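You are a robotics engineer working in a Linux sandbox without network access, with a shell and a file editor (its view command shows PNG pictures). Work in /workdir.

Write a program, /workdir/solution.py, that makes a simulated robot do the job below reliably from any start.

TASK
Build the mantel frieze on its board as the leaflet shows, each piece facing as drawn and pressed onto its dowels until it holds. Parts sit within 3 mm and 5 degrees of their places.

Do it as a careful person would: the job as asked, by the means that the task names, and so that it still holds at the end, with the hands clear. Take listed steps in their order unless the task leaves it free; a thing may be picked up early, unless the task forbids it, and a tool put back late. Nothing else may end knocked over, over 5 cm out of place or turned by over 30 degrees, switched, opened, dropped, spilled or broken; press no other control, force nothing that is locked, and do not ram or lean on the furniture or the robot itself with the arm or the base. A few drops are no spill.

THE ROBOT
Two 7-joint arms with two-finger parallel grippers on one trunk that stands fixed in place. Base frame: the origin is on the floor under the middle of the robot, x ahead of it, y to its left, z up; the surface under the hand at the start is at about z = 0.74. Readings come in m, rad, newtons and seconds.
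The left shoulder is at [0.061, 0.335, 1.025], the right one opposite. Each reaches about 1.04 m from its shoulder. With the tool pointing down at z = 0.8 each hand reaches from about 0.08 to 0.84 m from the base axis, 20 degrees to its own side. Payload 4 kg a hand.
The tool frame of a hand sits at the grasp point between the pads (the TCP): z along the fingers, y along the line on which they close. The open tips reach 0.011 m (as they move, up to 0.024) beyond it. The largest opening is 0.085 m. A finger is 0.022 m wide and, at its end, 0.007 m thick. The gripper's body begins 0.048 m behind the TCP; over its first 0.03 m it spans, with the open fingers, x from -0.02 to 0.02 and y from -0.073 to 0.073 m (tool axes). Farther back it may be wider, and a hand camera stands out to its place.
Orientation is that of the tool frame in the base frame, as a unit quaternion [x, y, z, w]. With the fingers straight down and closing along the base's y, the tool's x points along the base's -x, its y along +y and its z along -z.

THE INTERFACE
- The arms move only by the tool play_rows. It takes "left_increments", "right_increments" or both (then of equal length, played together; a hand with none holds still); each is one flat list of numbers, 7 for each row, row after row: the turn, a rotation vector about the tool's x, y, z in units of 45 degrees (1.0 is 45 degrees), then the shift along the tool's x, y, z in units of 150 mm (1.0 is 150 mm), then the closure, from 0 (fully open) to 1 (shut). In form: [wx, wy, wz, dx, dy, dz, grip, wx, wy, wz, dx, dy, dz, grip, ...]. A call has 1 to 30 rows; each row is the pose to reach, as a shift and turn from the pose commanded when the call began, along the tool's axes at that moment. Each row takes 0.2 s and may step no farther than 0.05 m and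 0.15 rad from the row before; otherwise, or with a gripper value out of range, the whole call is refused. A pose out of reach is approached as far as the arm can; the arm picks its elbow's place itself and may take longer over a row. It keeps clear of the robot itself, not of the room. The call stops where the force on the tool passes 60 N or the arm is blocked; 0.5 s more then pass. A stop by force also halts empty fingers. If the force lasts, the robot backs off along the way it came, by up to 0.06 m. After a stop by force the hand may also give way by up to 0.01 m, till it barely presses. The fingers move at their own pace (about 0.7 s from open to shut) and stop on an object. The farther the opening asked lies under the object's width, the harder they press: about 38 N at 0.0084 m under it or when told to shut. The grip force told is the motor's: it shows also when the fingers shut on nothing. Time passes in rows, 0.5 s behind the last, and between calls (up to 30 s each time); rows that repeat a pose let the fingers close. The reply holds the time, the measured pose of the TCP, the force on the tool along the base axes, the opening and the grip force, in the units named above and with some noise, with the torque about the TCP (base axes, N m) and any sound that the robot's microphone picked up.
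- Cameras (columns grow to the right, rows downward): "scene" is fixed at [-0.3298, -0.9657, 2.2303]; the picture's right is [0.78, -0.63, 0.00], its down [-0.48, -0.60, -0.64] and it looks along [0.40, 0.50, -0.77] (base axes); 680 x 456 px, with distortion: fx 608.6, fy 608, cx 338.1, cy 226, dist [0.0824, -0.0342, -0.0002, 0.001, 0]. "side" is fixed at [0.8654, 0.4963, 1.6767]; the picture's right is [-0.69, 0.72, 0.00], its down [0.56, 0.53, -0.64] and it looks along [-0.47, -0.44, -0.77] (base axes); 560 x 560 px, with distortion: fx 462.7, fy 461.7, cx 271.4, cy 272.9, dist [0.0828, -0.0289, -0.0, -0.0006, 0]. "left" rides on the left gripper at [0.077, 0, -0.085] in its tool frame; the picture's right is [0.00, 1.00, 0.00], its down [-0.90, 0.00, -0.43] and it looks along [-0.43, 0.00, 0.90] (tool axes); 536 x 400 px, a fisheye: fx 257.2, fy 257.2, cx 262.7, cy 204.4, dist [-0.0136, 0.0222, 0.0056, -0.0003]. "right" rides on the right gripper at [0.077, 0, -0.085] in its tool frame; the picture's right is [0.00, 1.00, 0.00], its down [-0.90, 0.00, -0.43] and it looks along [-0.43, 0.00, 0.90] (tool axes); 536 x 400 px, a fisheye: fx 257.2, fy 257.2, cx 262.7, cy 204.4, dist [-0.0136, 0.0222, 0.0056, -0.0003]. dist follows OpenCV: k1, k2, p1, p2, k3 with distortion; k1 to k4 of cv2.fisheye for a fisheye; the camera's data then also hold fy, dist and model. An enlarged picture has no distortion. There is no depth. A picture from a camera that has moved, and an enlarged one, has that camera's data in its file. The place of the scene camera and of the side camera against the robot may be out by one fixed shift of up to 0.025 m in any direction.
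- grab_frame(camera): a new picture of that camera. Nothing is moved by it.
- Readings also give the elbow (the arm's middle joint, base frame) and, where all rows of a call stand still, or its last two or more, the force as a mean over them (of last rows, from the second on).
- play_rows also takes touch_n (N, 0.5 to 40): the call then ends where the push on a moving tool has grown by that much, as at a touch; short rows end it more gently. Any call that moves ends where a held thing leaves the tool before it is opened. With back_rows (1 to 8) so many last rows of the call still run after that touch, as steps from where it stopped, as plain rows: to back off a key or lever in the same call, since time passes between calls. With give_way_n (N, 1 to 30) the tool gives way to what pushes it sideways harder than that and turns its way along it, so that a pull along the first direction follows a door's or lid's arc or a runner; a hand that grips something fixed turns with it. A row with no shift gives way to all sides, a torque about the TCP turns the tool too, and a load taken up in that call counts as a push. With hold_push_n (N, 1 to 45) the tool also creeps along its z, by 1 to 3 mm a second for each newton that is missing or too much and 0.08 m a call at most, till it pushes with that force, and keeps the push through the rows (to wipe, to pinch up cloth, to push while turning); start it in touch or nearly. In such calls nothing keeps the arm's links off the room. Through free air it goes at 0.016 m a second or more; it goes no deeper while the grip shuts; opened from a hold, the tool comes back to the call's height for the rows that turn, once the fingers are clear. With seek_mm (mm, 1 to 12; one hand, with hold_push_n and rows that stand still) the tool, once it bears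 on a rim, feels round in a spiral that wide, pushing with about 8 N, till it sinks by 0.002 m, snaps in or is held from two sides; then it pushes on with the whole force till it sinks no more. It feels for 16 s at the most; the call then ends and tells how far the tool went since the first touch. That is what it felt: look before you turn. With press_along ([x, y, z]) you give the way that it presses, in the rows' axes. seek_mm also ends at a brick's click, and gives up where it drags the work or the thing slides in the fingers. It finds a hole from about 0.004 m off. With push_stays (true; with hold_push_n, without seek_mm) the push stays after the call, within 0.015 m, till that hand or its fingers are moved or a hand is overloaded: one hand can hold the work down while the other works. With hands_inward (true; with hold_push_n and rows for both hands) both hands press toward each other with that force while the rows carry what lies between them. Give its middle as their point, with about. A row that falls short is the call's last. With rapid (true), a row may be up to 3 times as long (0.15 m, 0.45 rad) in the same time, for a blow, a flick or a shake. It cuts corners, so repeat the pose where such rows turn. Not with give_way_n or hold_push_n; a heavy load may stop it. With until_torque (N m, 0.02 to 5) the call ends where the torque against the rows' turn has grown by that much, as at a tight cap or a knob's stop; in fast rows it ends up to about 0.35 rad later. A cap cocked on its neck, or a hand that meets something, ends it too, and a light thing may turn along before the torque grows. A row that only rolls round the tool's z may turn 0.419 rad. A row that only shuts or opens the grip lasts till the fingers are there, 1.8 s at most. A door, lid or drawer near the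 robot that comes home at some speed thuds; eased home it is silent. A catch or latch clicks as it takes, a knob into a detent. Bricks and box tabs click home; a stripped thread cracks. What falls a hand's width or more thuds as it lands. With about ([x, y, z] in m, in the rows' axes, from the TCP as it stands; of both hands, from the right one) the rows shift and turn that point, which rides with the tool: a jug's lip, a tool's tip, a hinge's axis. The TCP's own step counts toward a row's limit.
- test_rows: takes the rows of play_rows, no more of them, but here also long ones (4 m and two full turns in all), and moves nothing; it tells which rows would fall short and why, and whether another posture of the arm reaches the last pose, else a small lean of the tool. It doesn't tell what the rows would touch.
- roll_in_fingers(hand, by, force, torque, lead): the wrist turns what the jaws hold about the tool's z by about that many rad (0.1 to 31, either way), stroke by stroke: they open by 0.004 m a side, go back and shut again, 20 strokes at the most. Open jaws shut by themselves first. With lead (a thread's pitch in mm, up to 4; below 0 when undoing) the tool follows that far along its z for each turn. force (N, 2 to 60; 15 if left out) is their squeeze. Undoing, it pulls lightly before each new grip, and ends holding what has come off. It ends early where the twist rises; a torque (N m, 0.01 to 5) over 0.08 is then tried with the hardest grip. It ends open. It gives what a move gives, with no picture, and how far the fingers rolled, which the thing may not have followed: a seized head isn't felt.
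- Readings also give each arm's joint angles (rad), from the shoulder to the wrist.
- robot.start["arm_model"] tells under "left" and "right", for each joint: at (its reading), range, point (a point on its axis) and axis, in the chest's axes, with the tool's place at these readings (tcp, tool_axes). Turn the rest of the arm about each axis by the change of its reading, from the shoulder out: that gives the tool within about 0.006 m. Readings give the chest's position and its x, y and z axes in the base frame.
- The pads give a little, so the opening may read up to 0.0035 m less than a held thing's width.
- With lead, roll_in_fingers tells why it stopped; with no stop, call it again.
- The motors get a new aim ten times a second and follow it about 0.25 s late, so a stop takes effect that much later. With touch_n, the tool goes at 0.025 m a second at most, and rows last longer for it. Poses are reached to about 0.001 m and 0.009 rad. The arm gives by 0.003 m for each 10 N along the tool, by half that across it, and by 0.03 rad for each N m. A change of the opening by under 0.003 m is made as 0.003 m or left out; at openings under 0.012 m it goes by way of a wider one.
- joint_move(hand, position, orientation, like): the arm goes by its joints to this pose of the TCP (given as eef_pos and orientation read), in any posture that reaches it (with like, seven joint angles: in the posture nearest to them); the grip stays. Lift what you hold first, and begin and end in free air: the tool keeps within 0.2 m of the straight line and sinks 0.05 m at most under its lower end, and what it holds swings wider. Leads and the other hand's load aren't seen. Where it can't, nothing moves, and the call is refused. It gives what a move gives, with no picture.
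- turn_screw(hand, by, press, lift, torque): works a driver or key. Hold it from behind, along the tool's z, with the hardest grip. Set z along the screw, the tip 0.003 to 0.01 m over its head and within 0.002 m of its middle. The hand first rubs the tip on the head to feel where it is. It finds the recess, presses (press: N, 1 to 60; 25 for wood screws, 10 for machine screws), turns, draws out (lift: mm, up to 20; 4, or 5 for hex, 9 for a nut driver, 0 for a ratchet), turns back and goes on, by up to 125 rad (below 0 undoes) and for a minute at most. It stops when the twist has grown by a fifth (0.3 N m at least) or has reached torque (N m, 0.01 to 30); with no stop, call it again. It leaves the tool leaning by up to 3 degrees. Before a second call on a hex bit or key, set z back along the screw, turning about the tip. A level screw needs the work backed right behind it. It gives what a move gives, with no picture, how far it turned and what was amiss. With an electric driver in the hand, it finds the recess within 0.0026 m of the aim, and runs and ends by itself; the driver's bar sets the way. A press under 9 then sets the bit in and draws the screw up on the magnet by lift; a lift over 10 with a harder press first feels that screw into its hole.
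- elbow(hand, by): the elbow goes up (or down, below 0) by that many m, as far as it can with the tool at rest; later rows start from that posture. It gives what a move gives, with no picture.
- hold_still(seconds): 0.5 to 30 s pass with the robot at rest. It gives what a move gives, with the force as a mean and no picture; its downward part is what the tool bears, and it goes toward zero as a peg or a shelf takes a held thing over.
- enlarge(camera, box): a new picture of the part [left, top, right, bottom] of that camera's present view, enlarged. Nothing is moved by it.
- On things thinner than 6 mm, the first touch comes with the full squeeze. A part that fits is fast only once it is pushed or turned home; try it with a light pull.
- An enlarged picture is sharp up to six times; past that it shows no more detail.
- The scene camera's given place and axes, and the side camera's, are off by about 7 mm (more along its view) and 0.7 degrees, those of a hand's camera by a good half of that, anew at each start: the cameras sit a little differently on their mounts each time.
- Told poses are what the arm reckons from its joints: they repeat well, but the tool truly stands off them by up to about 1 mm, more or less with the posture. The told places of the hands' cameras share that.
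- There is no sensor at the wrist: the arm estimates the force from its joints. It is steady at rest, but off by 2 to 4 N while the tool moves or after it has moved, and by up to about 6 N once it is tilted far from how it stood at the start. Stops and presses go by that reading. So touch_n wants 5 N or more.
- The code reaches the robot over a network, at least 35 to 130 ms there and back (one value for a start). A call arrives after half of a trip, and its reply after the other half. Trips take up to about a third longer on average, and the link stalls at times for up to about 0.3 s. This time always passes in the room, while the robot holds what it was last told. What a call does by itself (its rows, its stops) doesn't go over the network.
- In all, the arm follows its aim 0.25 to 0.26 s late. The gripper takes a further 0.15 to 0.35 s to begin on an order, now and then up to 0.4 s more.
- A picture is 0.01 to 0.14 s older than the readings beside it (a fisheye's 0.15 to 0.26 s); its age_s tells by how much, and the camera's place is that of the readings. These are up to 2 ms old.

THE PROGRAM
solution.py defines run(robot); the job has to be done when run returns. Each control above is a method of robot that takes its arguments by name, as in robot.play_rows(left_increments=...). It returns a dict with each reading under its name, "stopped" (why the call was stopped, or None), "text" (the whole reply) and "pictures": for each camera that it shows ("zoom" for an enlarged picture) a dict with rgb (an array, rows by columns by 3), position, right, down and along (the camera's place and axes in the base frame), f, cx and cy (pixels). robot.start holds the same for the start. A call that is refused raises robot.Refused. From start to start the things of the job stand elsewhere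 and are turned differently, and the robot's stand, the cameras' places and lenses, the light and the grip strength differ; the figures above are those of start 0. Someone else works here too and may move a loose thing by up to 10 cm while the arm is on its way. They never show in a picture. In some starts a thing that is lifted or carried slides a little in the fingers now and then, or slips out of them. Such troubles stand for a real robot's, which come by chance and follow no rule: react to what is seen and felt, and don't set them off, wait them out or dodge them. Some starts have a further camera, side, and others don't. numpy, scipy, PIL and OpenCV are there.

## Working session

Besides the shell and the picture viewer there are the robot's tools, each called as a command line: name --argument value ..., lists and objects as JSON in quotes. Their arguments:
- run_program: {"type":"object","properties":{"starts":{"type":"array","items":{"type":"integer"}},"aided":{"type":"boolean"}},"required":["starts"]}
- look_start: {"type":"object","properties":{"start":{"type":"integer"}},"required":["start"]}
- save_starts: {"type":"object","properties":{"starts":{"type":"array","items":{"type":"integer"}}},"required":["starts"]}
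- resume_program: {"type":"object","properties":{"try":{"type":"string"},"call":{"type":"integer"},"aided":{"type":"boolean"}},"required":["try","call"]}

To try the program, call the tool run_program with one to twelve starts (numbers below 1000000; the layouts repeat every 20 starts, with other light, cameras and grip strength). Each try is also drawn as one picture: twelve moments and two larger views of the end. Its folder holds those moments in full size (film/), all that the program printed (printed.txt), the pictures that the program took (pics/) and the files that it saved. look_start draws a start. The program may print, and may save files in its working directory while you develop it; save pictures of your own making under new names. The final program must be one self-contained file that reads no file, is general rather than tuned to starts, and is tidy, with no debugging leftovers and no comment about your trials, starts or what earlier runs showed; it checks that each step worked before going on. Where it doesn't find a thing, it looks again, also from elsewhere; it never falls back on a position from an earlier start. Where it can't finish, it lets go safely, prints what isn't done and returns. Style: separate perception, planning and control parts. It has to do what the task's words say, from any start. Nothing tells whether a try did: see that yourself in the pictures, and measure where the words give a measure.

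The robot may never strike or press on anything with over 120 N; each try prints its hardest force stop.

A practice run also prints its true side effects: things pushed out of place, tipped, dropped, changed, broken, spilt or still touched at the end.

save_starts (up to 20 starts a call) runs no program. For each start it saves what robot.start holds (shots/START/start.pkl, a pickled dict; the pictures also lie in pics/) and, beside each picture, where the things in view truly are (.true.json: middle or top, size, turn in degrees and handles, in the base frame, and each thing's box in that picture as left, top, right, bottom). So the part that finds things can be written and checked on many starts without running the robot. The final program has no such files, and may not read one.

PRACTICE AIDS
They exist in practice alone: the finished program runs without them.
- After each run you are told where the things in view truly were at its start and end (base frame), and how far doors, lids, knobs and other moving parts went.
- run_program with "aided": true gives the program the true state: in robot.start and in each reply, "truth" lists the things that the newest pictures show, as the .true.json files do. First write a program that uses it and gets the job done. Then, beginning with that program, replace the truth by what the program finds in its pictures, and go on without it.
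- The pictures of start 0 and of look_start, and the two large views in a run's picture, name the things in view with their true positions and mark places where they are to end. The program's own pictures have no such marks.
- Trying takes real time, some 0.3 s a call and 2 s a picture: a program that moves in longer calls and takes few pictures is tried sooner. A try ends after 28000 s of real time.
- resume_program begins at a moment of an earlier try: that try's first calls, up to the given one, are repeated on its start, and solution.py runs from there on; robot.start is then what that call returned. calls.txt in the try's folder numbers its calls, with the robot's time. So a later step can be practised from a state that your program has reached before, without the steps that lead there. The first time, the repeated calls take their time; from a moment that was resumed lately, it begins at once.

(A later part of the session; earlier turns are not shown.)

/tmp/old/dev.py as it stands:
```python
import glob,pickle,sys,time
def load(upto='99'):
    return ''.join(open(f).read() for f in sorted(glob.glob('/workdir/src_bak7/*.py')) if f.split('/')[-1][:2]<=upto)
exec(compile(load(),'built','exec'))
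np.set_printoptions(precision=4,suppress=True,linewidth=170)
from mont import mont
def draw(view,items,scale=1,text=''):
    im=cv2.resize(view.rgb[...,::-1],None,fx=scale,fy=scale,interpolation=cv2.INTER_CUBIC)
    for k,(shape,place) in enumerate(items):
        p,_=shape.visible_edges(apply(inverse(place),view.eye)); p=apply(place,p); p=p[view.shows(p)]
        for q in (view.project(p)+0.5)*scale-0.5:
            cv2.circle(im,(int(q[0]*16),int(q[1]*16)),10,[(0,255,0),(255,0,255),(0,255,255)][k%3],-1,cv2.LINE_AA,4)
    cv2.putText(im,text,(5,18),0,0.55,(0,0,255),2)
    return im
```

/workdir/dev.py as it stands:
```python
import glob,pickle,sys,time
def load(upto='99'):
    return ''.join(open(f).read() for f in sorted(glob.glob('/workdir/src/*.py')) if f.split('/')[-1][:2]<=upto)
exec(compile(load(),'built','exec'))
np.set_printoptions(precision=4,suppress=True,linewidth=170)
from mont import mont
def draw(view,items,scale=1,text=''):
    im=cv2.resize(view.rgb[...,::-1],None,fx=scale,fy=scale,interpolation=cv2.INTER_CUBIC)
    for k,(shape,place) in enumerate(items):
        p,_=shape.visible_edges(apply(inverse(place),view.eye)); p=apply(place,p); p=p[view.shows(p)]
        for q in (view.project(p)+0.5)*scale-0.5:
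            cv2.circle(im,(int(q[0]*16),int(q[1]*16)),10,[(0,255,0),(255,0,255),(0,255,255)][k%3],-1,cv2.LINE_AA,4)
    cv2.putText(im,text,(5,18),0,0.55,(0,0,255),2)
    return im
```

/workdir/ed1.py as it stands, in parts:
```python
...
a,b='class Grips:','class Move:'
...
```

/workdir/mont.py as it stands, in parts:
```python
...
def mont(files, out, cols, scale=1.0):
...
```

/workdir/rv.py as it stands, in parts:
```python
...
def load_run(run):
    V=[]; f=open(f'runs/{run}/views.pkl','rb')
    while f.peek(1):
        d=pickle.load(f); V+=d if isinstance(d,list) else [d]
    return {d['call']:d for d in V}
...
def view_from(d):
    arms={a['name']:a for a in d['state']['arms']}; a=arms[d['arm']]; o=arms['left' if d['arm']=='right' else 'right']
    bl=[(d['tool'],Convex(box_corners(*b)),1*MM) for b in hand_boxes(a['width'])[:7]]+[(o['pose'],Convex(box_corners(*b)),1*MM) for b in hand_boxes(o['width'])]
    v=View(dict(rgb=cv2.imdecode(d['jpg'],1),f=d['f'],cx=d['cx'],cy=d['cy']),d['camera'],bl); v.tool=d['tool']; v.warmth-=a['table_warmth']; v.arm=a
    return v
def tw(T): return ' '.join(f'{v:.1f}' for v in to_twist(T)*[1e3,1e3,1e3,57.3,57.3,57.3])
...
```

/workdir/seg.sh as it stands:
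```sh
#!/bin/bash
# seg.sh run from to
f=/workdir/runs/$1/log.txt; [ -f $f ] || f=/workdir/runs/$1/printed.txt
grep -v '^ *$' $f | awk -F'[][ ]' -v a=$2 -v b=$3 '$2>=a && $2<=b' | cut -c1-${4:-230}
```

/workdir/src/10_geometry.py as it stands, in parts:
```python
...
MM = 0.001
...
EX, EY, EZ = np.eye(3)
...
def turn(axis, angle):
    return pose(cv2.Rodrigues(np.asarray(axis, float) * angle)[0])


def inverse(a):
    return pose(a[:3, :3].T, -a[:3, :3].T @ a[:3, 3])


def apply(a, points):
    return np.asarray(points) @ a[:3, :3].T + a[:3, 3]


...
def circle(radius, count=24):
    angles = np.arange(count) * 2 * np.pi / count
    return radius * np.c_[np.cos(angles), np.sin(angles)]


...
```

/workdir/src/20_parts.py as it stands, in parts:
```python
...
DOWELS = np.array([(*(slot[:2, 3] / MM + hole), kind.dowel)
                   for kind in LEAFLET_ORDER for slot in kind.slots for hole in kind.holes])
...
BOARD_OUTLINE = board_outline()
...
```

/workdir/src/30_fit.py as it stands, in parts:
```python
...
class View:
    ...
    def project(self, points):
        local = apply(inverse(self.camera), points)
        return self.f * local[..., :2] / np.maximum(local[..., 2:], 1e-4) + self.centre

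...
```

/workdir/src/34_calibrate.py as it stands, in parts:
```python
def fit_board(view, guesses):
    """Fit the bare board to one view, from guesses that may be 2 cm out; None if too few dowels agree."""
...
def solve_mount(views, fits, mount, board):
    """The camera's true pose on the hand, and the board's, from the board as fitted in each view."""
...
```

```bash
cd /workdir; ./seg.sh 057_start174 285 640 190 | grep -v "release"
```

```text
[286 596s 540]   held 0.69 slide 0.2 -0.4 0.1 0.3 -0.5 -0.1 | at 0.1 -0.4 32.2 -0.4 0.3 -0.1 |  B -1.4 0.8 -2.5 0.1 0.2 -0.2
[289 600s 543]   held 0.65 slide -0.0 -0.0 0.0 -0.1 -0.0 -0.2 | at 0.2 -0.1 10.7 -0.1 -0.1 0.1 |  B -1.3 0.7 -2.6 0.1 0.2 -0.1
[292 604s 546]   slide   785.2:-2,2,6
[293 604s 548]   held 0.65 slide 0.0 -0.0 -0.0 -0.1 0.0 -0.1 | at 0.1 1.8 0.7 0.5 0.2 -0.2 |  B -1.4 -0.3 -1.4 -0.0 0.0 -0.3
[304 620s 555]    ! None snap
[305 622s 556]   push True left tilt 8 z0 797.7  794.1:-2,2,-1 794.0:-1,2,4 793.8:-4,4,10 793.7:-4,4,16 792.7:-5,4,20
[305 622s 556] == checkpoint dark band
[310 636s 565] refresh [1, 0, 1, 4, 1, 3, 1] dark0(0.367,0.008,178) 0.84
[315 650s 572] profile dark2(0.367,-0.001,178) 0.84 share 1.00
[315 650s 572] holes 310 True dark0(0.367,-0.001,-2) 0.84 was dark2(0.367,-0.001,178) 0.84
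[315 650s 572] MOVE dark band left w14 tilt 0/0 to [ 0.555 -0.     0.759] slot q [-1.148  1.005 -0.504]
[318 659s 576] track False 0.14 4.3 -1.8 -0.0 0.0 0.0 0.7
[318 659s 576] SETBACK the dark band is not where it was [21.9, 85.3]
[323 673s 583] refresh [1, 0, 1, 4, 1, 3, 1] dark0(0.368,0.008,-2) 0.81
[323 673s 583] == checkpoint dark band
[325 677s 586] refresh [1, 0, 1, 4, 1, 3, 1] dark0(0.367,0.008,178) 0.83
[330 692s 592] profile dark0(0.367,0.000,178) 0.83 share 1.00
[330 692s 592] holes 325 True dark0(0.367,0.000,178) 0.83 was dark0(0.367,0.000,178) 0.83
[330 692s 592] MOVE dark band left w14 tilt 0/0 to [ 0.555 -0.     0.759] slot q [-0.632  0.916  0.202]
[333 701s 597] track True 0.12 -3.9 1.9 -0.0 -0.0 -0.0 1.0
[337 707s 599]   picked w14.0 [-0.6  0.5 -3.2]
[342 718s 610]   held 0.70 slide 3.0 -0.2 -3.2 -0.3 -1.8 -0.4 | at -2.0 2.0 32.5 -1.7 -0.1 -0.0 |  B -1.0 -0.2 -0.3 -0.0 0.0 0.2 B 1.3 -0.8 0.5 -0.0 0.0 0.0
[346 722s 615]   held 0.69 slide -0.3 0.1 -2.1 -0.3 -0.6 0.0 | at -2.0 -1.2 13.5 -0.8 -0.4 -0.0 |  B -1.2 -0.0 -0.3 -0.0 0.0 0.3 B 1.2 -0.7 0.4 -0.1 -0.1 0.0
[346 722s 615] SETBACK the dark band has slid too far in the fingers [14.0, 85.3]
[351 737s 624]    ! stopped in row 10 (left hand): touch None
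[356 745s 630] refresh [1, 0, 1, 4, 1, 3, 1] dark0(0.732,0.292,0) 0.60
[356 745s 630] == checkpoint dark band
[358 749s 632] refresh [1, 0, 1, 4, 1, 3, 1] dark0(0.731,0.291,-0) 0.48
[360 754s 635] profile dark0(0.733,0.296,-0) 0.48 share 1.00
[360 754s 635] holes 358 True dark0(0.733,0.296,-0) 0.48 was dark0(0.733,0.296,-0) 0.48
[360 754s 636] MOVE dark band left w14 tilt 0/0 to [ 0.555 -0.     0.76 ] slot q [-0.518  1.216  0.428]
[363 762s 639] track True 0.69 0.4 -1.9 -0.3 -0.0 0.0 0.0
[367 768s 642]   picked w14.0 [-1.7  0.  -2. ]
[372 779s 651]   held 0.62 slide 0.3 -0.3 -3.2 -0.1 0.0 -0.3 | at -3.3 0.4 32.8 -0.2 -0.1 0.6 |  B -0.8 -0.2 0.3 -0.0 0.0 -0.2 B 1.0 -0.7 0.4 -0.0 0.0 0.0
[376 783s 655]   held 0.72 slide 0.5 0.0 -2.1 -0.1 -0.5 -0.1 | at -2.4 -0.5 12.6 0.5 -0.1 0.2 |  B -0.4 -0.3 0.3 -0.0 0.0 -0.1 B 0.9 -0.8 0.4 -0.1 -0.1 0.0
[376 783s 655] SETBACK the dark band has slid too far in the fingers [14.0, 85.3]
[381 798s 664]    ! stopped in row 9 (left hand): touch None
[386 806s 668] refresh [1, 0, 1, 4, 1, 3, 1] dark0(0.732,0.286,-1) 0.62
[386 806s 668] == checkpoint dark band
[388 810s 671] refresh [1, 0, 1, 4, 1, 3, 1] dark0(0.731,0.284,-1) 0.49
[390 815s 674] profile dark0(0.732,0.289,179) 0.49 share 1.00
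[390 815s 674] holes 388 True dark0(0.732,0.289,179) 0.49 was dark0(0.732,0.289,179) 0.49
[390 815s 674] MOVE dark band left w14 tilt 0/0 to [ 0.556 -0.     0.761] slot q [-0.494  1.218  0.475]
[393 824s 677] track True 0.68 -0.7 1.9 -0.4 -0.0 -0.0 0.1
[397 830s 680]   picked w14.0 [ 1.5 -0.8 -0.8]
[402 840s 689]   held 0.68 slide -0.9 -0.7 -3.4 -0.0 0.4 -0.1 | at -0.7 0.2 34.2 -0.0 0.1 0.4 |  B -0.5 -0.1 0.3 -0.0 0.0 -0.2 B 1.1 -0.8 0.3 -0.0 0.0 0.0
[406 845s 693]   held 0.75 slide 1.1 -0.0 -1.4 0.0 0.2 -0.1 | at -2.5 -0.9 11.5 -0.1 0.1 -0.1 |  B -0.5 -0.4 0.3 -0.0 0.0 -0.1 B 1.0 -0.9 0.4 -0.1 -0.1 0.0
[406 845s 693] SETBACK the dark band has slid too far in the fingers [14.0, 85.3]
[411 859s 700]    ! stopped in row 9 (left hand): touch None
[416 867s 705] refresh [1, 0, 1, 4, 1, 3, 1] dark0(0.730,0.288,-0) 0.63
[416 867s 705] == checkpoint dark band
[418 871s 708] refresh [1, 0, 1, 4, 1, 3, 1] dark0(0.729,0.287,180) 0.60
[420 876s 711] profile dark0(0.730,0.292,-0) 0.60 share 1.00
[420 876s 711] holes 418 True dark0(0.730,0.292,-0) 0.60 was dark0(0.730,0.292,-0) 0.60
[420 876s 712] MOVE dark band left w14 tilt 0/0 to [ 0.556 -0.     0.761] slot q [-0.478  1.22   0.539]
[423 884s 715] track True 0.69 -0.8 1.9 -0.5 -0.0 -0.0 -0.0
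[427 890s 717]   picked w14.0 [-0.3  0.4 -2. ]
[432 902s 728]   held 0.69 slide 2.7 -0.7 -3.2 -0.1 0.5 -0.1 | at -2.0 -3.3 33.3 -0.4 0.1 0.1 |  B -0.9 -0.0 0.2 -0.0 -0.0 -0.2 B 1.1 -0.8 0.0 -0.0 0.0 0.0
[436 906s 732]   held 0.72 slide -0.1 0.4 -2.2 -0.1 -0.8 -0.4 | at -3.2 1.1 12.6 0.5 0.2 0.4 |  B -0.7 -0.2 0.1 0.0 0.0 -0.1 B 1.0 -0.9 0.1 -0.1 -0.0 0.0
[436 906s 732] SETBACK the dark band has slid too far in the fingers [14.0, 85.3]
[441 922s 739]    ! stopped in row 9 (left hand): touch None
[446 930s 744] refresh [1, 0, 1, 4, 1, 3, 1] dark0(0.730,0.287,-1) 0.64
[446 930s 744] == checkpoint dark band
[448 933s 747] refresh [1, 0, 1, 4, 1, 3, 1] dark0(0.730,0.286,-1) 0.57
[450 938s 749] profile dark0(0.731,0.291,-1) 0.57 share 1.00
[450 938s 749] holes 448 True dark0(0.731,0.291,-1) 0.57 was dark0(0.731,0.291,-1) 0.57
[450 938s 749] MOVE dark band left w14 tilt 0/0 to [ 0.556 -0.     0.76 ] slot q [-0.452  1.234  0.625]
[453 947s 753] track True 0.68 -0.6 1.9 -0.5 -0.0 -0.0 0.0
[457 953s 755]   picked w14.0 [-0.9  0.5 -1.6]
[458 956s 756]    ! stopped in row 13 (left hand): the held thing left the tool; the commanded pose is now the measured one None
[458 956s 756] SETBACK the dark band slipped out of the fingers [0.0, 85.3]
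[464 970s 764] refresh [1, 0, 0, 4, 1, 4, 1] tall2(0.601,0.264,2) 0.08
[464 970s 783] fresh edge dark0(0.595,0.087,-180) 0.00
[472 998s 860]   window [0.5949 0.3016 0.7658] 0.48 0.269 617.0 30.7 779.4 -62.6 -0.3 168.2
[472 998s 860] SEARCH [468, 470, 472] 2 (0.595, 0.302, 0.766) (-0.0, 1.0, -0.0) -> None
[480 1041s 923]   window [ 0.5949 -0.1284  0.7658] 0.38 0.125 590.4 91.8 784.8 1.3 24.3 0.6
[480 1041s 923] SEARCH [474, 478, 480] 2 (0.595, -0.128, 0.766) (0.0, -1.0, 0.0) -> None
[489 1084s 975]   window [0.5664 0.2346 0.7658] 0.48 0.308 604.8 61.2 780.5 110.3 -1.5 -141.7
[489 1084s 975] SEARCH [484, 486, 489] 2 (0.566, 0.235, 0.752) (0.01, 1.0, -0.0) -> None
[498 1125s 1029]   window [ 0.5634 -0.1954  0.7658] 0.74 0.509 598.0 64.0 774.5 0.4 0.6 0.2
[498 1125s 1029] SEARCH [494, 496, 498] 2 (0.563, -0.195, 0.752) (-0.01, -1.0, 0.0) -> dark0(0.598,0.064,0) 0.51 ASKEW z0.785 up[-0.01  0.01  1.  ]
[503 1158s 1039] holes 503 True dark2(0.596,0.064,1) 0.51 ASKEW z0.791 up[-0.    0.04 -1.  ] was dark0(0.596,0.064,-179) 0.51 ASKEW z0.791 up[0.   0.04 1.  ]
[503 1158s 1039] == checkpoint dark band
[503 1158s 1060] HANDOVER dark2(0.596,0.064,1) 0.51 ASKEW z0.791 up[-0.    0.04 -1.  ] ('right', 'w14/22', '519.0 -7.6 918.6 -113.6 -87.0 -41.4', 'holds', '0.0 22.4 -13.7 5.9 -5.9 89.9', '|'
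[508 1181s 1067] track True 0.56 -1.5 0.5 -1.4 2.6 1.2 0.9
[511 1186s 1069] SETBACK the fingers did not close on the dark band as they should [0.0, 0.0]
[516 1199s 1075] refresh [1, 0, 0, 4, 1, 4, 1] tall3(0.587,0.259,1) 0.13
[516 1199s 1085] fresh edge dark0(0.598,0.071,-179) 0.00
[522 1218s 1135]   window [0.5929 0.286  0.7658] 0.55 0.290 592.4 47.2 772.9 11.6 -0.7 -178.8
[522 1218s 1135] SEARCH [518, 520, 522] 2 (0.593, 0.286, 0.766) (-0.02, 1.0, -0.0) -> None
[530 1260s 1240]   window [ 0.6021 -0.1439  0.7658] 0.70 0.342 597.2 54.6 774.4 0.6 0.2 1.5
[530 1260s 1240] SEARCH [526, 528, 530] 2 (0.602, -0.144, 0.766) (0.02, -1.0, 0.0) -> dark0(0.597,0.054,1) 0.34 ASKEW z0.785 up[-0.    0.01  1.  ]
[535 1302s 1253] holes 535 True dark0(0.595,0.054,2) 0.34 ASKEW z0.787 up[-0.02  0.02  1.  ] was dark0(0.595,0.054,2) 0.34 ASKEW z0.787 up[-0.02  0.02  1.  ]
[535 1302s 1253] == checkpoint dark band
[535 1302s 1254] MOVE dark band left w14 tilt 2/0 to [ 0.556 -0.     0.76 ] slot q [1.093 0.646 0.948]
[537 1308s 1257] track False 0.26 -0.5 0.0 0.1 0.1 -0.2 0.2
[537 1308s 1257] SETBACK the dark band is not where it was [21.9, 0.0]
[542 1321s 1263] refresh [1, 0, 0, 4, 1, 4, 1] tall0(0.592,0.261,4) 0.14
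[542 1321s 1276] fresh edge dark0(0.591,0.035,-179) 0.00
[551 1350s 1313]   window [0.5856 0.2502 0.7658] 0.40 0.172 603.1 52.0 781.5 119.2 0.9 -133.9
[551 1350s 1313] SEARCH [546, 548, 551] 2 (0.586, 0.25, 0.766) (-0.03, 1.0, -0.0) -> None
[560 1396s 1352]   window [ 0.5964 -0.1797  0.7658] 0.75 0.569 597.3 54.1 773.7 0.3 0.3 1.5
[560 1396s 1352] SEARCH [556, 558, 560] 2 (0.596, -0.18, 0.766) (0.03, -1.0, 0.0) -> dark0(0.597,0.054,2) 0.57 ASKEW z0.785 up[-0.    0.01  1.  ]
[564 1432s 1362] holes 564 True dark0(0.597,0.054,2) 0.57 ASKEW z0.785 up[-0.  0.  1.] was dark0(0.597,0.054,2) 0.57 ASKEW z0.785 up[-0.  0.  1.]
[564 1432s 1362] == checkpoint dark band
[564 1432s 1362] MOVE dark band right w14 tilt 0/0 to [ 0.556 -0.     0.76 ] slot q [-1.485  0.476 -1.033]
[569 1446s 1366] track True 0.63 0.1 -0.0 -0.9 -0.0 -1.1 -0.0
[573 1452s 1369]   picked w14.0 [-0.3  2.4 -1.6]
[578 1461s 1376]   held 0.66 slide -4.4 0.2 0.4 -0.1 -0.4 0.0 | at -7.0 -4.2 32.4 -0.3 0.5 -0.5 |  B 0.9 -0.3 -0.0 -0.0 -0.0 0.0 B -0.9 0.6 0.9 -0.0 -0.1 -0.0
[582 1465s 1379]   held 0.65 slide -0.5 0.0 -0.0 -0.0 0.2 -0.1 | at -2.3 -0.6 10.2 0.2 0.2 0.0 |  B 0.8 -0.2 0.5 -0.1 -0.0 -0.0 B -0.8 1.1 1.1 -0.0 -0.1 -0.1
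[585 1467s 1382]   held 0.69 slide 0.2 -0.0 0.2 -0.1 0.3 -0.0 | at -0.2 0.3 10.7 0.4 0.2 0.0 |  B 0.8 -0.6 0.4 -0.1 -0.0 -0.0 B -0.8 1.2 1.2 -0.1 -0.1 -0.1
[589 1475s 1386]   slide STUCK  800.7:-2,-3,12 800.7:0,-0,8 800.7:0,-0,8
[591 1475s 1387]   held 0.67 slide -0.1 -0.0 -0.2 -0.1 0.0 -0.0 | at 0.6 0.1 7.6 0.1 -0.2 0.0 |  B 0.9 -0.2 0.1 -0.0 -0.0 -0.0 B -0.7 1.1 0.9 0.0 -0.1 -0.0
[594 1478s 1390]   held 0.70 slide -0.0 -0.0 0.0 -0.1 0.1 -0.1 | at -0.1 -0.2 10.0 0.1 -0.1 0.1 |  B 1.0 -0.1 0.4 -0.1 -0.0 -0.0 B -0.8 1.2 1.2 -0.0 -0.1 -0.1
[594 1478s 1390]   board rise 0.6
[597 1480s 1393]   held 0.69 slide -0.0 -0.0 -0.1 -0.1 -0.2 -0.1 | at -0.0 -0.2 10.4 -0.0 -0.2 0.1 |  B 0.9 -0.2 0.4 -0.1 -0.0 -0.0 B -0.8 1.1 1.2 -0.0 -0.1 -0.1
[598 1482s 1394]    ! stopped in row 4 (right hand): touch None
[601 1488s 1396]   slide STUCK  800.9:-3,-2,13 800.9:-2,-0,8 800.9:-2,0,8
[603 1488s 1398]   held 0.65 slide -0.2 -0.0 -0.3 -0.0 -0.2 -0.0 | at 0.1 -0.3 7.9 -0.2 -0.2 0.0 |  B 0.8 -0.1 0.4 -0.0 -0.0 -0.0 B -0.6 0.9 0.8 0.0 -0.1 0.0
[606 1490s 1401]   held 0.70 slide 0.4 -0.0 0.3 -0.1 0.3 -0.0 | at -0.2 0.0 9.7 0.2 -0.2 0.1 |  B 0.8 -0.4 0.4 -0.1 -0.0 -0.0 B -0.8 1.2 1.1 -0.0 -0.1 -0.1
[606 1490s 1401]   board rise 0.6
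[609 1492s 1404]   held 0.72 slide 0.1 -0.0 -0.0 -0.0 -0.0 -0.0 | at 0.4 0.2 10.7 -0.2 0.2 0.0 |  B 0.7 -0.5 0.3 -0.1 -0.0 -0.0 B -0.8 1.1 1.1 -0.0 -0.1 -0.1
[610 1494s 1405]    ! stopped in row 4 (right hand): touch None
[613 1500s 1408]   slide STUCK  800.7:-3,-1,13 800.6:-1,2,10 800.6:-1,1,10
[615 1500s 1410]   held 0.69 slide -0.1 0.0 -0.2 -0.1 -0.0 -0.0 | at 0.2 0.3 7.7 0.1 -0.4 0.0 |  B 0.8 -0.3 0.2 -0.0 -0.0 -0.0 B -0.7 0.9 0.9 -0.0 -0.1 -0.0
[618 1502s 1413]   held 0.74 slide 0.3 -0.0 0.3 -0.0 0.5 0.0 | at -0.1 0.5 9.3 0.5 -0.2 0.0 |  B 0.8 -0.3 0.3 -0.1 -0.0 -0.0 B -0.8 1.2 1.1 -0.0 -0.1 -0.1
[618 1502s 1413]   board rise 0.4
[621 1504s 1416]   held 0.73 slide -0.0 -0.0 0.1 -0.1 0.1 0.0 | at -0.7 0.0 10.3 0.3 0.2 0.0 |  B 0.9 -0.4 0.5 -0.0 -0.0 -0.0 B -0.8 1.1 1.1 -0.0 -0.1 -0.1
[622 1507s 1417]    ! stopped in row 4 (right hand): touch None
[625 1512s 1420]   slide STUCK  800.6:-4,-2,12 800.6:-2,-0,9 800.6:-2,-0,9
[627 1512s 1422]   held 0.70 slide -1.1 0.0 -0.1 0.1 0.3 -0.1 | at 0.3 -0.3 7.4 0.4 -0.2 -0.0 |  B 0.6 -0.3 0.2 -0.1 -0.0 0.0 B -0.6 0.9 0.8 0.0 -0.1 0.0
[630 1514s 1425]   held 0.70 slide 0.5 -0.0 -0.3 -0.0 -0.2 0.0 | at 0.5 -0.9 11.1 0.1 -0.2 -0.0 |  B 0.7 -0.3 0.3 -0.1 -0.0 -0.0 B -0.8 1.1 1.1 -0.0 -0.1 -0.1
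[630 1514s 1425]   board rise 0.4
[630 1514s 1425] SETBACK the dark band does not go onto its dowels [21.9, 14.0]
[635 1530s 1432]    ! stopped in row 10 (right hand): touch None
[640 1538s 1437] refresh [1, 0, 1, 4, 1, 3, 1] dark0(0.373,0.250,0) 0.82
[640 1538s 1437] == checkpoint dark band
```

```bash
cd /workdir && python3 -c "
from rv import *
R=load_run('057_start174'); print([c for c in sorted(R) if 305<c<380])
"; python3 rv.py 057_start174 "[310,315,318,341,342,363]" 1
```

```text
[310, 315, 318, 323, 325, 330, 333, 341, 342, 345, 346, 356, 358, 360, 363, 371, 372, 375, 376]
```

View /workdir/v/a.png

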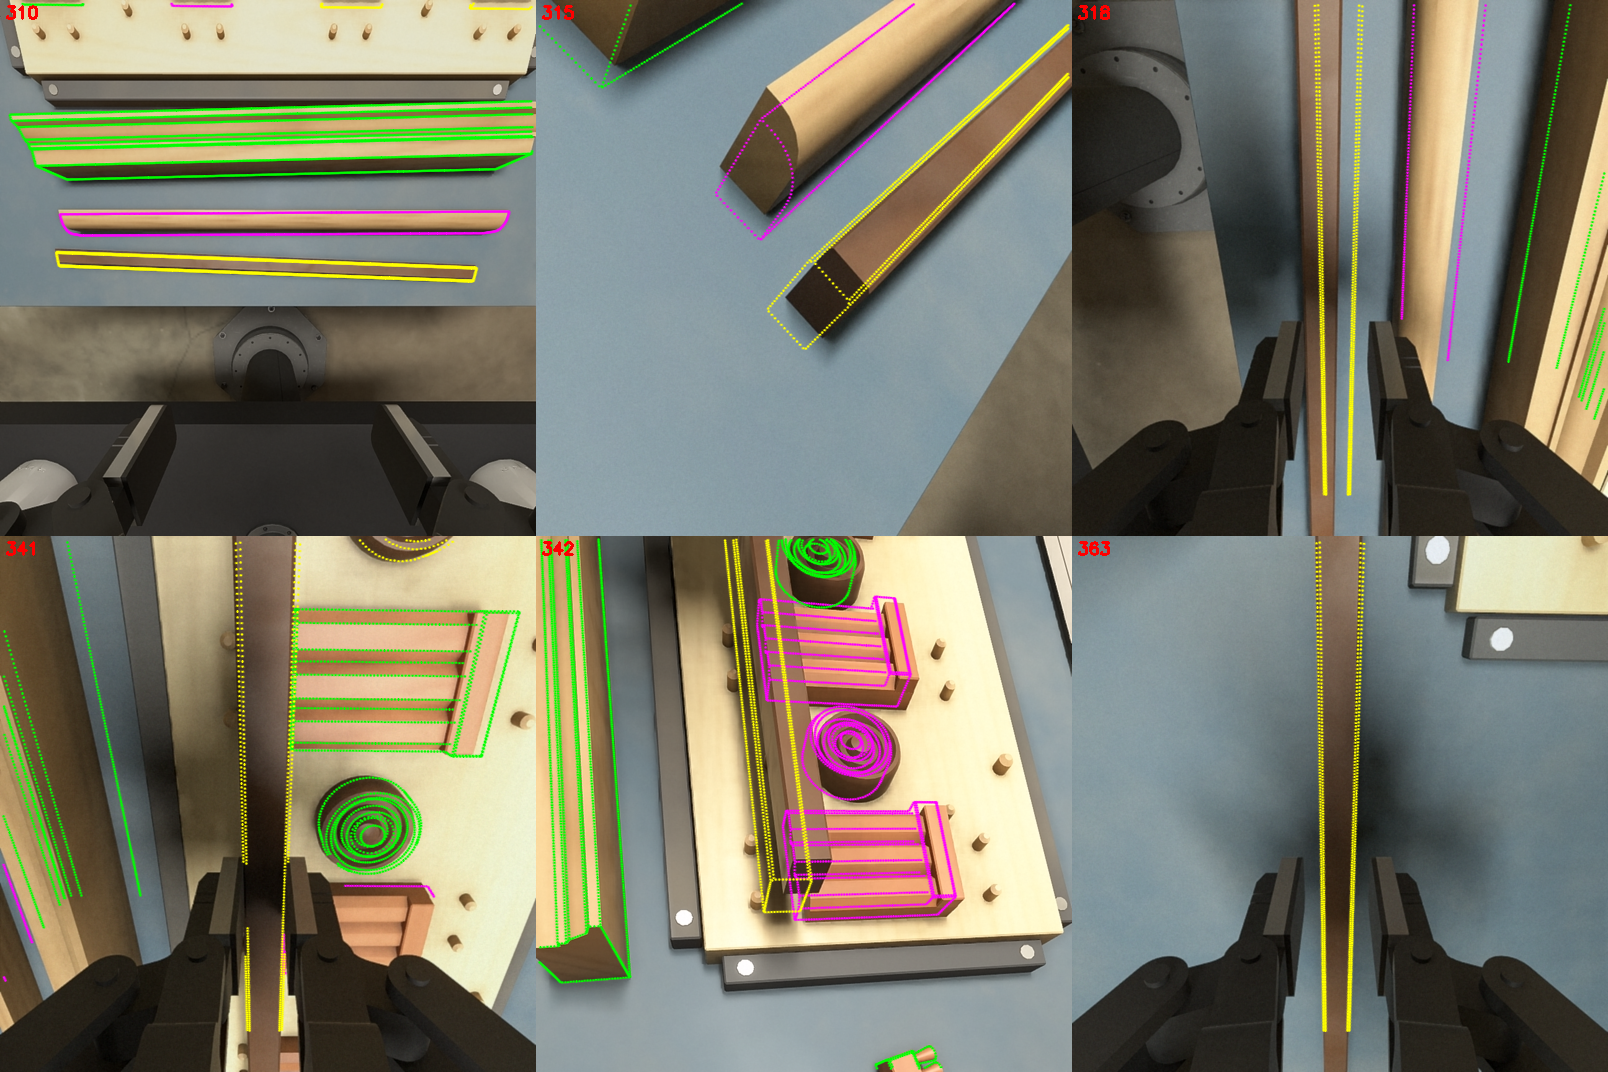

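```bash
cd /workdir && ./seg.sh 057_start174 0 135 190 | grep -v "release" | cut -c1-260; cat src/34_calibrate.py src/32_board.py; grep -h "mount" runs/057_*/log.txt
```

```text
[39 118s 66] mount -1.1 1.2 6.7 -0.2 0.2 -0.0 board 609.8 -0.0 757.8 0.0 -0.2 -0.0 rms 0.56 [17, 16, 16, 23, 20]
[53 162s 134] mount 0.0 -2.0 -3.4 -0.3 0.6 -0.4 board 606.6 -0.1 759.7 -0.1 0.3 -0.1 rms 1.76 [17, 17, 15, 25, 21]
[53 162s 278] refresh [5, 3, 1, 4, 1, 3, 1] corn0(0.467,-0.005,1) 0.60, roun0(0.405,-0.009,0) 0.16, dark0(0.364,0.007,-2) 0.28, groo0(0.654,0.348,-93) 0.32, groo0(0.818,0.255,-154) 0.41, gro
[53 162s 278] == checkpoint grooved block
[55 192s 289] refresh [5, 3, 1, 4, 1, 3, 1] groo0(0.557,0.309,145) 0.52
[55 192s 290] MOVE grooved block left w48 tilt 0/0 to [ 0.6   -0.06   0.759] slot q [-0.433  1.084 -1.042]
[58 200s 297] track True 0.78 -1.3 0.4 1.2 0.1 -0.2 -0.2
[62 207s 300]   picked w48.1 [-0.2  1.2 -2.6]
[65 214s 307]   held 0.70 slide -0.1 -0.5 0.2 -0.3 -0.1 -0.4 | at 0.9 -1.3 21.4 0.2 -0.6 0.2 |  B 0.1 1.1 -0.8 0.0 0.1 0.1
[68 217s 311]   held 0.72 slide 0.0 0.0 0.0 -0.0 -0.0 -0.0 | at -0.5 0.8 9.8 0.2 0.2 0.2 |  B 0.2 1.2 -0.9 0.0 0.1 0.0
[71 222s 313]   slide   784.1:-1,0,2
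[72 222s 314]   held 0.69 slide 0.0 0.0 0.0 -0.1 0.1 -0.0 | at -0.0 -0.2 0.9 -0.0 0.1 -0.1 |  B 0.2 1.4 -0.3 0.0 -0.0 0.0
[83 238s 322]    ! None snap
[84 239s 323]   push True left tilt 0 z0 798.2  795.0:-1,1,-1 794.8:-3,1,6 794.6:-3,2,12 794.5:-6,3,18 793.7:-6,4,23
[84 239s 323] == checkpoint grooved block
[88 252s 329] refresh [4, 3, 1, 4, 1, 3, 1] groo0(0.655,0.350,-93) 0.57
[88 252s 330] MOVE grooved block left w48 tilt 0/0 to [0.599 0.181 0.76 ] slot q [0.103 1.058 0.061]
[92 264s 335] track False 0.03 0.1 1.3 0.1 0.0 0.0 -3.1
[92 264s 335] SETBACK the grooved block is not where it was [55.9, 85.3]
[98 273s 342] refresh [4, 3, 1, 4, 1, 3, 1] groo0(0.607,0.300,-92) 0.49
[98 273s 342] == checkpoint grooved block
[100 278s 344] refresh [4, 3, 1, 4, 1, 3, 1] groo0(0.608,0.301,-92) 0.56
[100 278s 345] MOVE grooved block left w48 tilt 0/0 to [0.599 0.181 0.76 ] slot q [-0.586  0.951 -0.908]
[102 281s 346] track True 0.70 0.3 0.2 1.3 -0.1 0.0 0.0
[106 288s 349]   picked w48.1 [ 0.   0.6 -0.5]
[108 292s 353]   held 0.64 slide 0.3 -0.4 0.3 -0.3 0.1 -0.1 | at 0.2 2.2 30.4 -0.2 0.1 0.2 |  B 0.4 -0.5 -0.4 -0.0 0.1 -0.2
[111 296s 357]   held 0.68 slide 0.0 0.0 0.0 -0.2 0.2 -0.0 | at -0.1 0.2 10.2 0.1 -0.3 0.2 |  B 0.4 -0.5 -0.1 -0.0 0.0 -0.2
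[114 300s 359]   slide   784.2:-2,1,4
[115 300s 361]   held 0.65 slide 0.1 0.0 -0.1 -0.1 0.2 0.1 | at 0.5 -0.3 1.1 0.2 -0.3 -0.0 |  B 0.5 -0.6 -0.1 -0.0 0.0 -0.3
[125 315s 367]    ! None snap
[126 317s 368]   push True left tilt 0 z0 798.1  795.2:-1,1,1 795.0:-4,2,9 794.8:-6,2,17 793.8:-7,3,21
[126 317s 368] == checkpoint grooved block
[128 321s 373] refresh [3, 3, 1, 4, 1, 3, 1] groo0(0.437,0.382,-133) 0.62
[128 321s 373] MOVE grooved block left w48 tilt 0/0 to [0.599 0.059 0.76 ] slot q [-0.951  0.421 -0.761]
[131 328s 377] track True 0.75 -1.5 0.5 2.1 0.0 0.1 0.3
[135 335s 379]   picked w48.1 [0.4 0.9 0. ]
def fit_board(view, guesses):
    """Fit the bare board to one view, from guesses that may be 2 cm out; None if too few dowels agree."""
    def match(place, reach):
        found = [DowelMatches(view, place, 0.4 * reach)]
        if reach < 10:
            found.append(EdgeMatches(view, BOARD_OUTLINE, place, reach))
        return found

    fits = []
    for x, y, guess in itertools.product((0, -13 * MM, 13 * MM), (0, -13 * MM, 13 * MM), guesses):
        fits.append(Fit(match, guess @ shift(x, y), [0.006, 0.006, 0.005, 0.01, 0.01, 0.02], (24, 12, 5, 3)))
        if fits[-1].matches[0].found == fits[-1].matches[0].expected:
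            break
    fit = max(fits, key=lambda fit: fit.matches[0].weights.sum())
    return fit if fit.matches[0].found >= max(6, 0.6 * fit.matches[0].expected) else None


def solve_mount(views, fits, mount, board):
    """The camera's true pose on the hand, and the board's, from the board as fitted in each view."""
    arm_scatter = np.diag(np.repeat([0.25 * MM, 0.001], 3) ** 2)
    sightings = [(view.tool, inverse(view.camera) @ fit.pose,
                  np.linalg.cholesky(np.linalg.inv(fit.covariance + arm_scatter)).T)
                 for view, fit in zip(views, fits)]

    def misses(change):
        camera, place = mount @ from_twist(change[:6]), board @ from_twist(change[6:])
        priors = [change[:3] / (6 * MM), change[3:6] / 0.02, rotation_vector(place)[:2] / 0.002]
        return np.concatenate([weight @ to_twist(inverse(place) @ tool @ camera @ seen)
                               for tool, seen, weight in sightings] + priors)

    change = least_squares(misses, np.zeros(12), x_scale=MM, loss="soft_l1", f_scale=2).x
    scatter = np.sqrt(np.mean(misses(change) ** 2))
    return mount @ from_twist(change[:6]), board @ from_twist(change[6:]), scatter


# ======================================================================================
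# Perception, part 2: the board by its dowels, and the cameras' true places on the hands
# ======================================================================================

class DowelMatches:
    """Where the board's dowels show in one picture, found by matching a drawing of each."""

    GRID = 0.3          # mm a pixel, in a patch of the picture laid onto the board's face
    SHADES = np.array([-0.6, 0.39, 0.17, -0.27])    # side, chamfer, top, shade round the foot

    def __init__(self, view, board, reach, blockers=()):
        self.view = view
        eye = apply(inverse(board), view.eye) / MM
        grey = view.rgb.astype(np.float32).mean(2)
        points, targets, weights, self.expected = [], [], [], 0
        for x, y, radius in DOWELS:
            outline = np.vstack([ring(circle(radius + 1.5, 6) + (x, y), 2, z) for z in (0, DOWEL_HEIGHT)])
            if not view.shows(apply(board, outline), 8, blockers).all():
                continue
            self.expected += 1
            offset, score = self._locate(grey, board, np.array([x, y]), radius, eye, reach)
            if score > 0.55:
                foot = np.array([x, y, 0]) * MM
                points.append(foot)
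                targets.append(view.project(apply(board, foot + np.r_[offset, 0] * MM)))
                weights.append(min(1.0, (score - 0.5) / 0.3))
        self.found = len(points)
        self.points = np.repeat(np.reshape(points, (-1, 3)), 2, 0)
        self.normals = np.tile(np.eye(2), (len(points), 1))
        self.targets = np.ravel(targets)
        self.weights = np.repeat(weights, 2) * 30.0     # a dowel is worth many edge points

    linearise = EdgeMatches.linearise

    @staticmethod
    def _layers(grid, eye, radius):
        """Cover of a dowel's side, chamfer and top, and its shade, as seen against the board."""
        def discs(levels, radii):
            growth = eye[2] / (eye[2] - np.asarray(levels))
            middles = -eye[:2] * (growth[:, None] - 1)
            gaps = np.hypot(grid[..., :1] - middles[:, 0], grid[..., 1:] - middles[:, 1])
            return (gaps - radii * growth).min(-1)

        shoulder, tip = DOWEL_HEIGHT - 0.63 * radius, 0.52 * radius
        chamfer = discs(np.linspace(shoulder, DOWEL_HEIGHT, 4), np.linspace(radius, tip, 4))
        whole = np.minimum(discs(np.linspace(0, shoulder, 6), radius), chamfer)
        covers = [0.5 - 0.5 * np.tanh(gap / 0.45) for gap in (whole, chamfer, discs([DOWEL_HEIGHT], tip))]
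        shade = np.exp(-np.maximum(discs([0], radius), 0) / 1.5) * (1 - covers[0])
        return np.stack(covers + [shade], -1)

    def _locate(self, grey, board, place, radius, eye, reach):
        eye = eye - np.r_[place, 0]
        tip = -eye[:2] * DOWEL_HEIGHT / (eye[2] - DOWEL_HEIGHT)
        half = np.ceil((np.abs(tip) / 2 + radius + 1.5) / self.GRID).astype(int)
        extra = int(reach / self.GRID) + 1

        def grid(border):
            axes = [np.arange(-n - border, n + border + 1) * self.GRID for n in half]
            return np.stack(np.meshgrid(*axes), -1) + tip / 2

        def patch(points):
            flat = np.concatenate([points + place, np.zeros_like(points[..., :1])], -1) * MM
            return self.view.sample(self.view.project(apply(board, flat)), grey)

        inner = grid(0)
        layers = self._layers(inner, eye, radius)
        drawing = (layers @ self.SHADES).astype(np.float32)
        scores = cv2.matchTemplate(patch(grid(extra)), drawing, cv2.TM_CCOEFF_NORMED)
        offset = (np.array(cv2.minMaxLoc(scores)[3]) - extra) * self.GRID
        basis = np.c_[layers.reshape(-1, 4), np.ones(drawing.size), inner.reshape(-1, 2)]
        for _ in range(3):
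            seen = patch(inner + offset).ravel()
            shades = np.linalg.lstsq(basis, seen, rcond=None)[0]
            slopes = np.stack(np.gradient(layers @ shades[:4], self.GRID)[::-1], -1).reshape(-1, 2)
            step = np.linalg.lstsq(np.c_[basis, slopes], seen, rcond=None)[0][-2:]
            offset = offset - np.clip(step, -0.4, 0.4)
        flat = seen - basis[:, 4:] @ shades[4:]
        return offset, np.corrcoef(flat, drawing.ravel())[0, 1]


[39 117s 77] mount 2.7 -6.2 -2.5 0.1 0.1 0.1 board 509.3 49.9 757.3 0.0 -0.1 -0.0 rms 0.43 [17, 17, 16, 17, 21]
[52 150s 108] mount 2.2 0.5 -2.3 -0.1 0.0 -0.3 board 509.0 49.8 757.7 -0.1 -0.0 -0.0 rms 0.48 [17, 17, 16, 15, 21]
[39 115s 59] mount -0.7 -1.5 -1.9 0.1 0.3 -0.0 board 558.9 -0.1 757.6 0.0 -0.0 -0.1 rms 0.34 [17, 17, 16, 21, 20]
[53 149s 81] mount 1.7 2.8 -1.7 0.1 -0.0 -0.1 board 559.3 0.4 757.6 -0.1 -0.0 0.0 rms 0.46 [17, 16, 16, 22, 21]
[39 116s 77] mount -3.0 -0.0 2.0 -0.1 0.3 0.2 board 559.1 -0.3 758.2 0.1 0.0 -0.1 rms 0.43 [17, 16, 16, 21, 20]
[53 151s 107] mount -2.3 -0.3 -5.7 -0.1 0.2 0.0 board 558.9 0.4 757.9 0.0 0.1 -0.1 rms 0.43 [17, 17, 16, 22, 21]
[40 124s 64] mount -4.4 2.1 -7.9 -0.1 0.2 -0.3 board 709.6 -0.8 756.8 0.1 -0.1 0.0 rms 0.57 [17, 16, 15, 22, 22]
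[55 163s 93] mount -2.5 -0.3 7.5 0.2 0.0 0.4 board 709.1 0.0 757.4 -0.0 -0.0 -0.1 rms 0.43 [17, 16, 16, 18, 20]
[39 114s 71] mount -5.5 -3.7 -1.3 0.2 -0.2 0.4 board 509.3 -0.1 757.7 0.1 -0.1 0.0 rms 0.49 [17, 17, 16, 20, 22]
[53 147s 99] mount 1.4 2.0 -2.8 0.1 -0.4 0.1 board 508.9 0.2 757.2 -0.0 -0.0 -0.0 rms 0.42 [17, 17, 16, 18, 20]
[39 108s 73] mount -0.4 3.3 -2.1 -0.1 0.2 0.6 board 658.5 100.0 757.8 0.1 -0.0 -0.1 rms 0.60 [17, 17, 16, 18, 21]
[53 144s 103] mount 2.7 -1.6 -2.8 0.2 0.3 0.2 board 658.5 100.0 757.0 0.1 -0.0 -0.1 rms 0.46 [17, 17, 16, 25, 22]
[39 114s 61] mount 2.5 -0.3 -10.6 -0.2 -0.1 0.4 board 559.6 49.8 758.2 -0.0 -0.2 -0.0 rms 0.63 [17, 17, 16, 22, 21]
[53 148s 85] mount 0.8 -0.4 -2.8 -0.3 -0.3 0.5 board 559.3 49.7 757.9 -0.1 -0.1 -0.1 rms 0.47 [17, 17, 16, 17, 20]
[39 118s 63] mount -1.4 -3.7 8.1 -0.1 -0.3 0.0 board 658.3 -50.2 756.8 -0.0 0.1 0.0 rms 0.47 [17, 16, 16, 23, 21]
[53 154s 84] mount -3.1 1.5 -1.3 0.1 0.5 -0.4 board 658.3 -50.9 756.8 -0.1 0.1 -0.0 rms 0.63 [17, 17, 16, 25, 21]
[39 117s 65] mount -1.2 5.6 -0.6 0.2 0.3 -0.0 board 609.2 0.6 757.6 0.1 -0.1 0.1 rms 0.57 [17, 16, 16, 23, 20]
[53 152s 90] mount 0.5 -0.9 -2.1 0.4 0.0 0.0 board 609.2 -0.1 757.7 -0.1 0.0 0.0 rms 0.43 [17, 17, 16, 25, 21]
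[39 115s 61] mount -4.5 2.1 1.9 -0.1 0.3 -0.1 board 559.3 -0.2 757.6 0.0 -0.1 -0.0 rms 0.54 [17, 16, 16, 22, 20]
[53 150s 86] mount -1.2 0.2 -10.5 -0.2 -0.3 -0.2 board 559.0 0.2 757.3 0.0 -0.0 0.0 rms 0.50 [17, 17, 16, 22, 21]
[39 115s 62] mount -0.9 -0.4 4.7 -0.5 0.2 -0.2 board 609.8 -51.5 758.1 -0.1 -0.1 -0.2 rms 0.58 [17, 16, 16, 22, 20]
[53 152s 85] mount -3.6 0.1 2.7 -0.1 -0.2 -0.3 board 609.1 -50.3 758.3 -0.1 -0.1 -0.1 rms 0.39 [17, 17, 16, 25, 20]
[39 118s 66] mount -1.1 1.2 6.7 -0.2 0.2 -0.0 board 609.8 -0.0 757.8 0.0 -0.2 -0.0 rms 0.56 [17, 16, 16, 23, 20]
[53 162s 134] mount 0.0 -2.0 -3.4 -0.3 0.6 -0.4 board 606.6 -0.1 759.7 -0.1 0.3 -0.1 rms 1.76 [17, 17, 15, 25, 21]
```

```bash
cd /workdir && grep -H "\] mount" runs/0[3-5]*/log.txt | sed 's/.*runs\///; s/\/log.txt//' | awk '{for(i=1;i<=NF;i++) if($i=="rms") print $(i+1), $0}' | sort -rn | cut -c1-170 | head -14; grep -H "\] mount" runs/0[3-5]*/log.txt | wc -l; cat > t76.py <<'EOF'
from rv import *
def calib(run,arm):
    R=load_run(run); C=[c for c in sorted(R) if c<60 and R[c]['state']['scene'][2] is not None and R[c]['state']['scene'][1] is None and R[c]['arm']==arm]
    views=[];fits=[]
    for c in C:
        v=view_from(R[c]); b=R[c]['state']['scene'][2]; f=fit_board(v,[b] if fits else [b,b@turn(EZ,np.pi)]); views.append(v); fits.append(f)
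        print(c,f.matches[0].found,f.matches[0].expected,tw(f.pose),'tool',tw(v.tool),'vs pose',tw(inverse(v.arm['pose'])@v.tool),'aim',tw(inverse(v.arm['aim'])@v.tool))
    m0=views[0].arm['mount']
    for out in [None,*range(5)]:
        k=[i for i in range(5) if i!=out]
        m,b,s=solve_mount([views[i] for i in k],[fits[i] for i in k],m0,fits[0].pose)
        print(out,f'{s:.2f}','mount',tw(inverse(m0)@m),'board',tw(b))
        if s<0.9 or out is None:
            for v,f in zip(views,fits): print('      ',tw(inverse(b)@v.tool@m@inverse(v.camera)@f.pose))
    return views,fits,C
if __name__=='__main__':
    views,fits,C=calib(sys.argv[1],sys.argv[2])
    ims=[]
    for v,f,c in zip(views,fits,C):
        im=draw(v,[(BOARD_OUTLINE,f.pose)],1,str(c))
        for q in v.project(apply(f.pose,np.c_[DOWELS[:,:2]*MM,np.zeros(len(DOWELS))])): cv2.circle(im,(int(q[0]),int(q[1])),2,(0,0,255),-1)
        ims.append(im)
    mont(ims,'v/a.png',3,1)
EOF
python3 t76.py 057_start174 left
```

```text
1.76 057_start174:[53 162s 134] mount 0.0 -2.0 -3.4 -0.3 0.6 -0.4 board 606.6 -0.1 759.7 -0.1 0.3 -0.1 rms 1.76 [17, 17, 15, 25, 21]
1.18 053_start142:[53 150s 101] mount 2.8 3.8 6.8 -0.2 -0.1 -0.1 board 559.0 -50.1 758.1 -0.1 -0.0 0.0 rms 1.18 [17, 16, 16, 21, 20]
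0.89 038_start73:[39 114s 47] mount -1.1 4.3 -6.0 0.2 0.2 0.0 board 609.4 -50.5 757.6 0.0 -0.1 -0.0 rms 0.89 [17, 16, 16, 23, 21]
0.88 053_start139:[53 148s 92] mount -0.6 4.1 11.5 -0.0 -0.0 -0.0 board 559.1 99.3 757.2 -0.1 -0.0 0.1 rms 0.88 [17, 16, 16, 18, 20]
0.85 045_start93:[39 115s 73] mount -0.5 4.0 1.1 0.1 -0.2 -0.1 board 608.9 -50.0 758.8 0.0 -0.1 0.2 rms 0.85 [17, 16, 16, 22, 21]
0.83 048_start111:[53 148s 91] mount -4.7 1.4 -11.1 0.1 -0.2 0.2 board 610.0 0.6 758.0 -0.1 -0.1 0.1 rms 0.83 [16, 17, 16, 25]
0.82 052_start138:[39 118s 62] mount -3.2 -0.6 -6.1 0.1 -0.0 -0.7 board 608.9 -50.2 758.2 0.2 0.0 -0.1 rms 0.82 [17, 17, 16, 23, 22]
0.80 045_start101:[53 152s 100] mount -2.3 2.3 1.5 0.1 0.2 0.1 board 609.8 100.9 757.1 0.1 -0.2 0.0 rms 0.80 [17, 17, 15, 23, 20]
0.79 038_start72:[53 148s 60] mount -1.3 -2.2 -8.3 0.3 0.1 -0.2 board 560.0 0.2 758.6 -0.0 -0.2 -0.1 rms 0.79 [17, 17, 16, 21, 21]
0.76 044_start87:[39 112s 66] mount 2.2 6.0 -9.7 0.3 0.0 0.1 board 508.8 0.2 757.8 0.1 0.0 0.0 rms 0.76 [17, 17, 16, 18, 21]
0.74 031_start53:[39 114s 55] mount -2.3 1.4 4.0 0.0 -0.1 0.3 board 609.0 -50.4 757.7 -0.0 -0.2 0.1 rms 0.74 [17, 16, 16, 24, 20]
0.71 038_start76:[51 139s 62] mount 1.4 -1.4 -2.6 -0.0 0.1 -0.1 board 608.1 100.2 757.1 0.0 0.2 0.0 rms 0.71 [17, 17, 16, 25, 20]
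0.70 054_start159:[53 149s 103] mount -2.3 -1.6 4.8 -0.0 -0.2 -0.0 board 559.6 100.0 757.2 -0.1 -0.1 0.2 rms 0.70 [17, 17, 16, 18, 20]
0.70 053_start149:[53 147s 79] mount 1.2 0.8 -2.6 0.2 -0.3 0.1 board 559.5 49.4 757.4 -0.2 0.0 0.1 rms 0.70 [17, 17, 16, 18, 20]
250
44 17 17 603.3 2.1 755.8 0.3 0.1 -1.0 tool 563.7 120.7 886.5 -178.4 23.1 4.7 vs pose 0.0 0.0 0.0 -0.1 0.1 -0.1 aim 0.5 -0.1 0.4 -0.2 0.1 -0.2
47 17 17 607.9 0.5 759.3 -0.7 -0.2 -0.7 tool 628.2 211.7 864.5 100.9 -131.3 15.3 vs pose 0.0 0.0 0.0 -0.1 0.1 0.0 aim 0.2 0.0 -0.1 -0.0 0.2 -0.0
49 15 16 607.1 -1.8 758.7 -0.6 0.6 -0.7 tool 651.7 129.1 886.9 0.2 177.3 0.1 vs pose 0.0 0.0 0.0 0.0 0.0 -0.1 aim -0.3 -0.2 0.2 -0.0 0.2 0.0
51 25 26 608.5 0.8 757.2 -0.7 0.3 -0.6 tool 666.4 90.0 863.9 62.4 -151.5 9.3 vs pose 0.0 0.0 0.0 -0.0 0.1 0.0 aim -0.0 0.2 0.2 -0.1 0.1 0.1
53 21 21 608.9 -2.3 758.3 -0.1 0.4 -0.8 tool 605.0 49.4 894.8 -0.2 156.9 -0.2 vs pose 0.0 0.0 0.0 0.0 -0.0 -0.0 aim 0.1 -0.0 0.0 0.1 -0.1 -0.1
None 1.76 mount 0.0 -2.0 -3.4 -0.3 0.6 -0.4 board 606.6 -0.1 759.7 -0.1 0.3 -0.1
       -0.2 -0.1 -1.2 0.1 0.2 -0.2
       0.4 -0.2 1.5 -0.2 0.0 -0.1
       -0.1 0.2 0.3 -0.2 -0.0 0.1
       -0.0 1.3 0.0 0.0 0.2 0.1
       0.1 -0.4 -0.3 0.1 -0.2 0.1
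0 1.41 mount 1.0 -2.5 -3.7 -0.5 0.4 -0.3 board 606.4 0.2 760.1 -0.0 0.0 -0.3
1 1.48 mount -0.2 -2.0 -2.9 -0.2 0.7 -0.5 board 606.6 -0.1 759.1 -0.1 0.4 -0.0
2 1.86 mount 0.2 -2.4 -3.5 -0.4 0.6 -0.4 board 606.4 -0.2 759.6 -0.0 0.2 -0.2
3 1.57 mount -0.1 -1.8 -3.3 -0.3 0.8 -0.6 board 606.9 -0.2 759.8 -0.1 0.3 0.0
4 1.73 mount -0.3 -2.6 -2.2 -0.3 0.6 -0.1 board 606.0 -0.1 758.5 -0.1 0.3 -0.4
```

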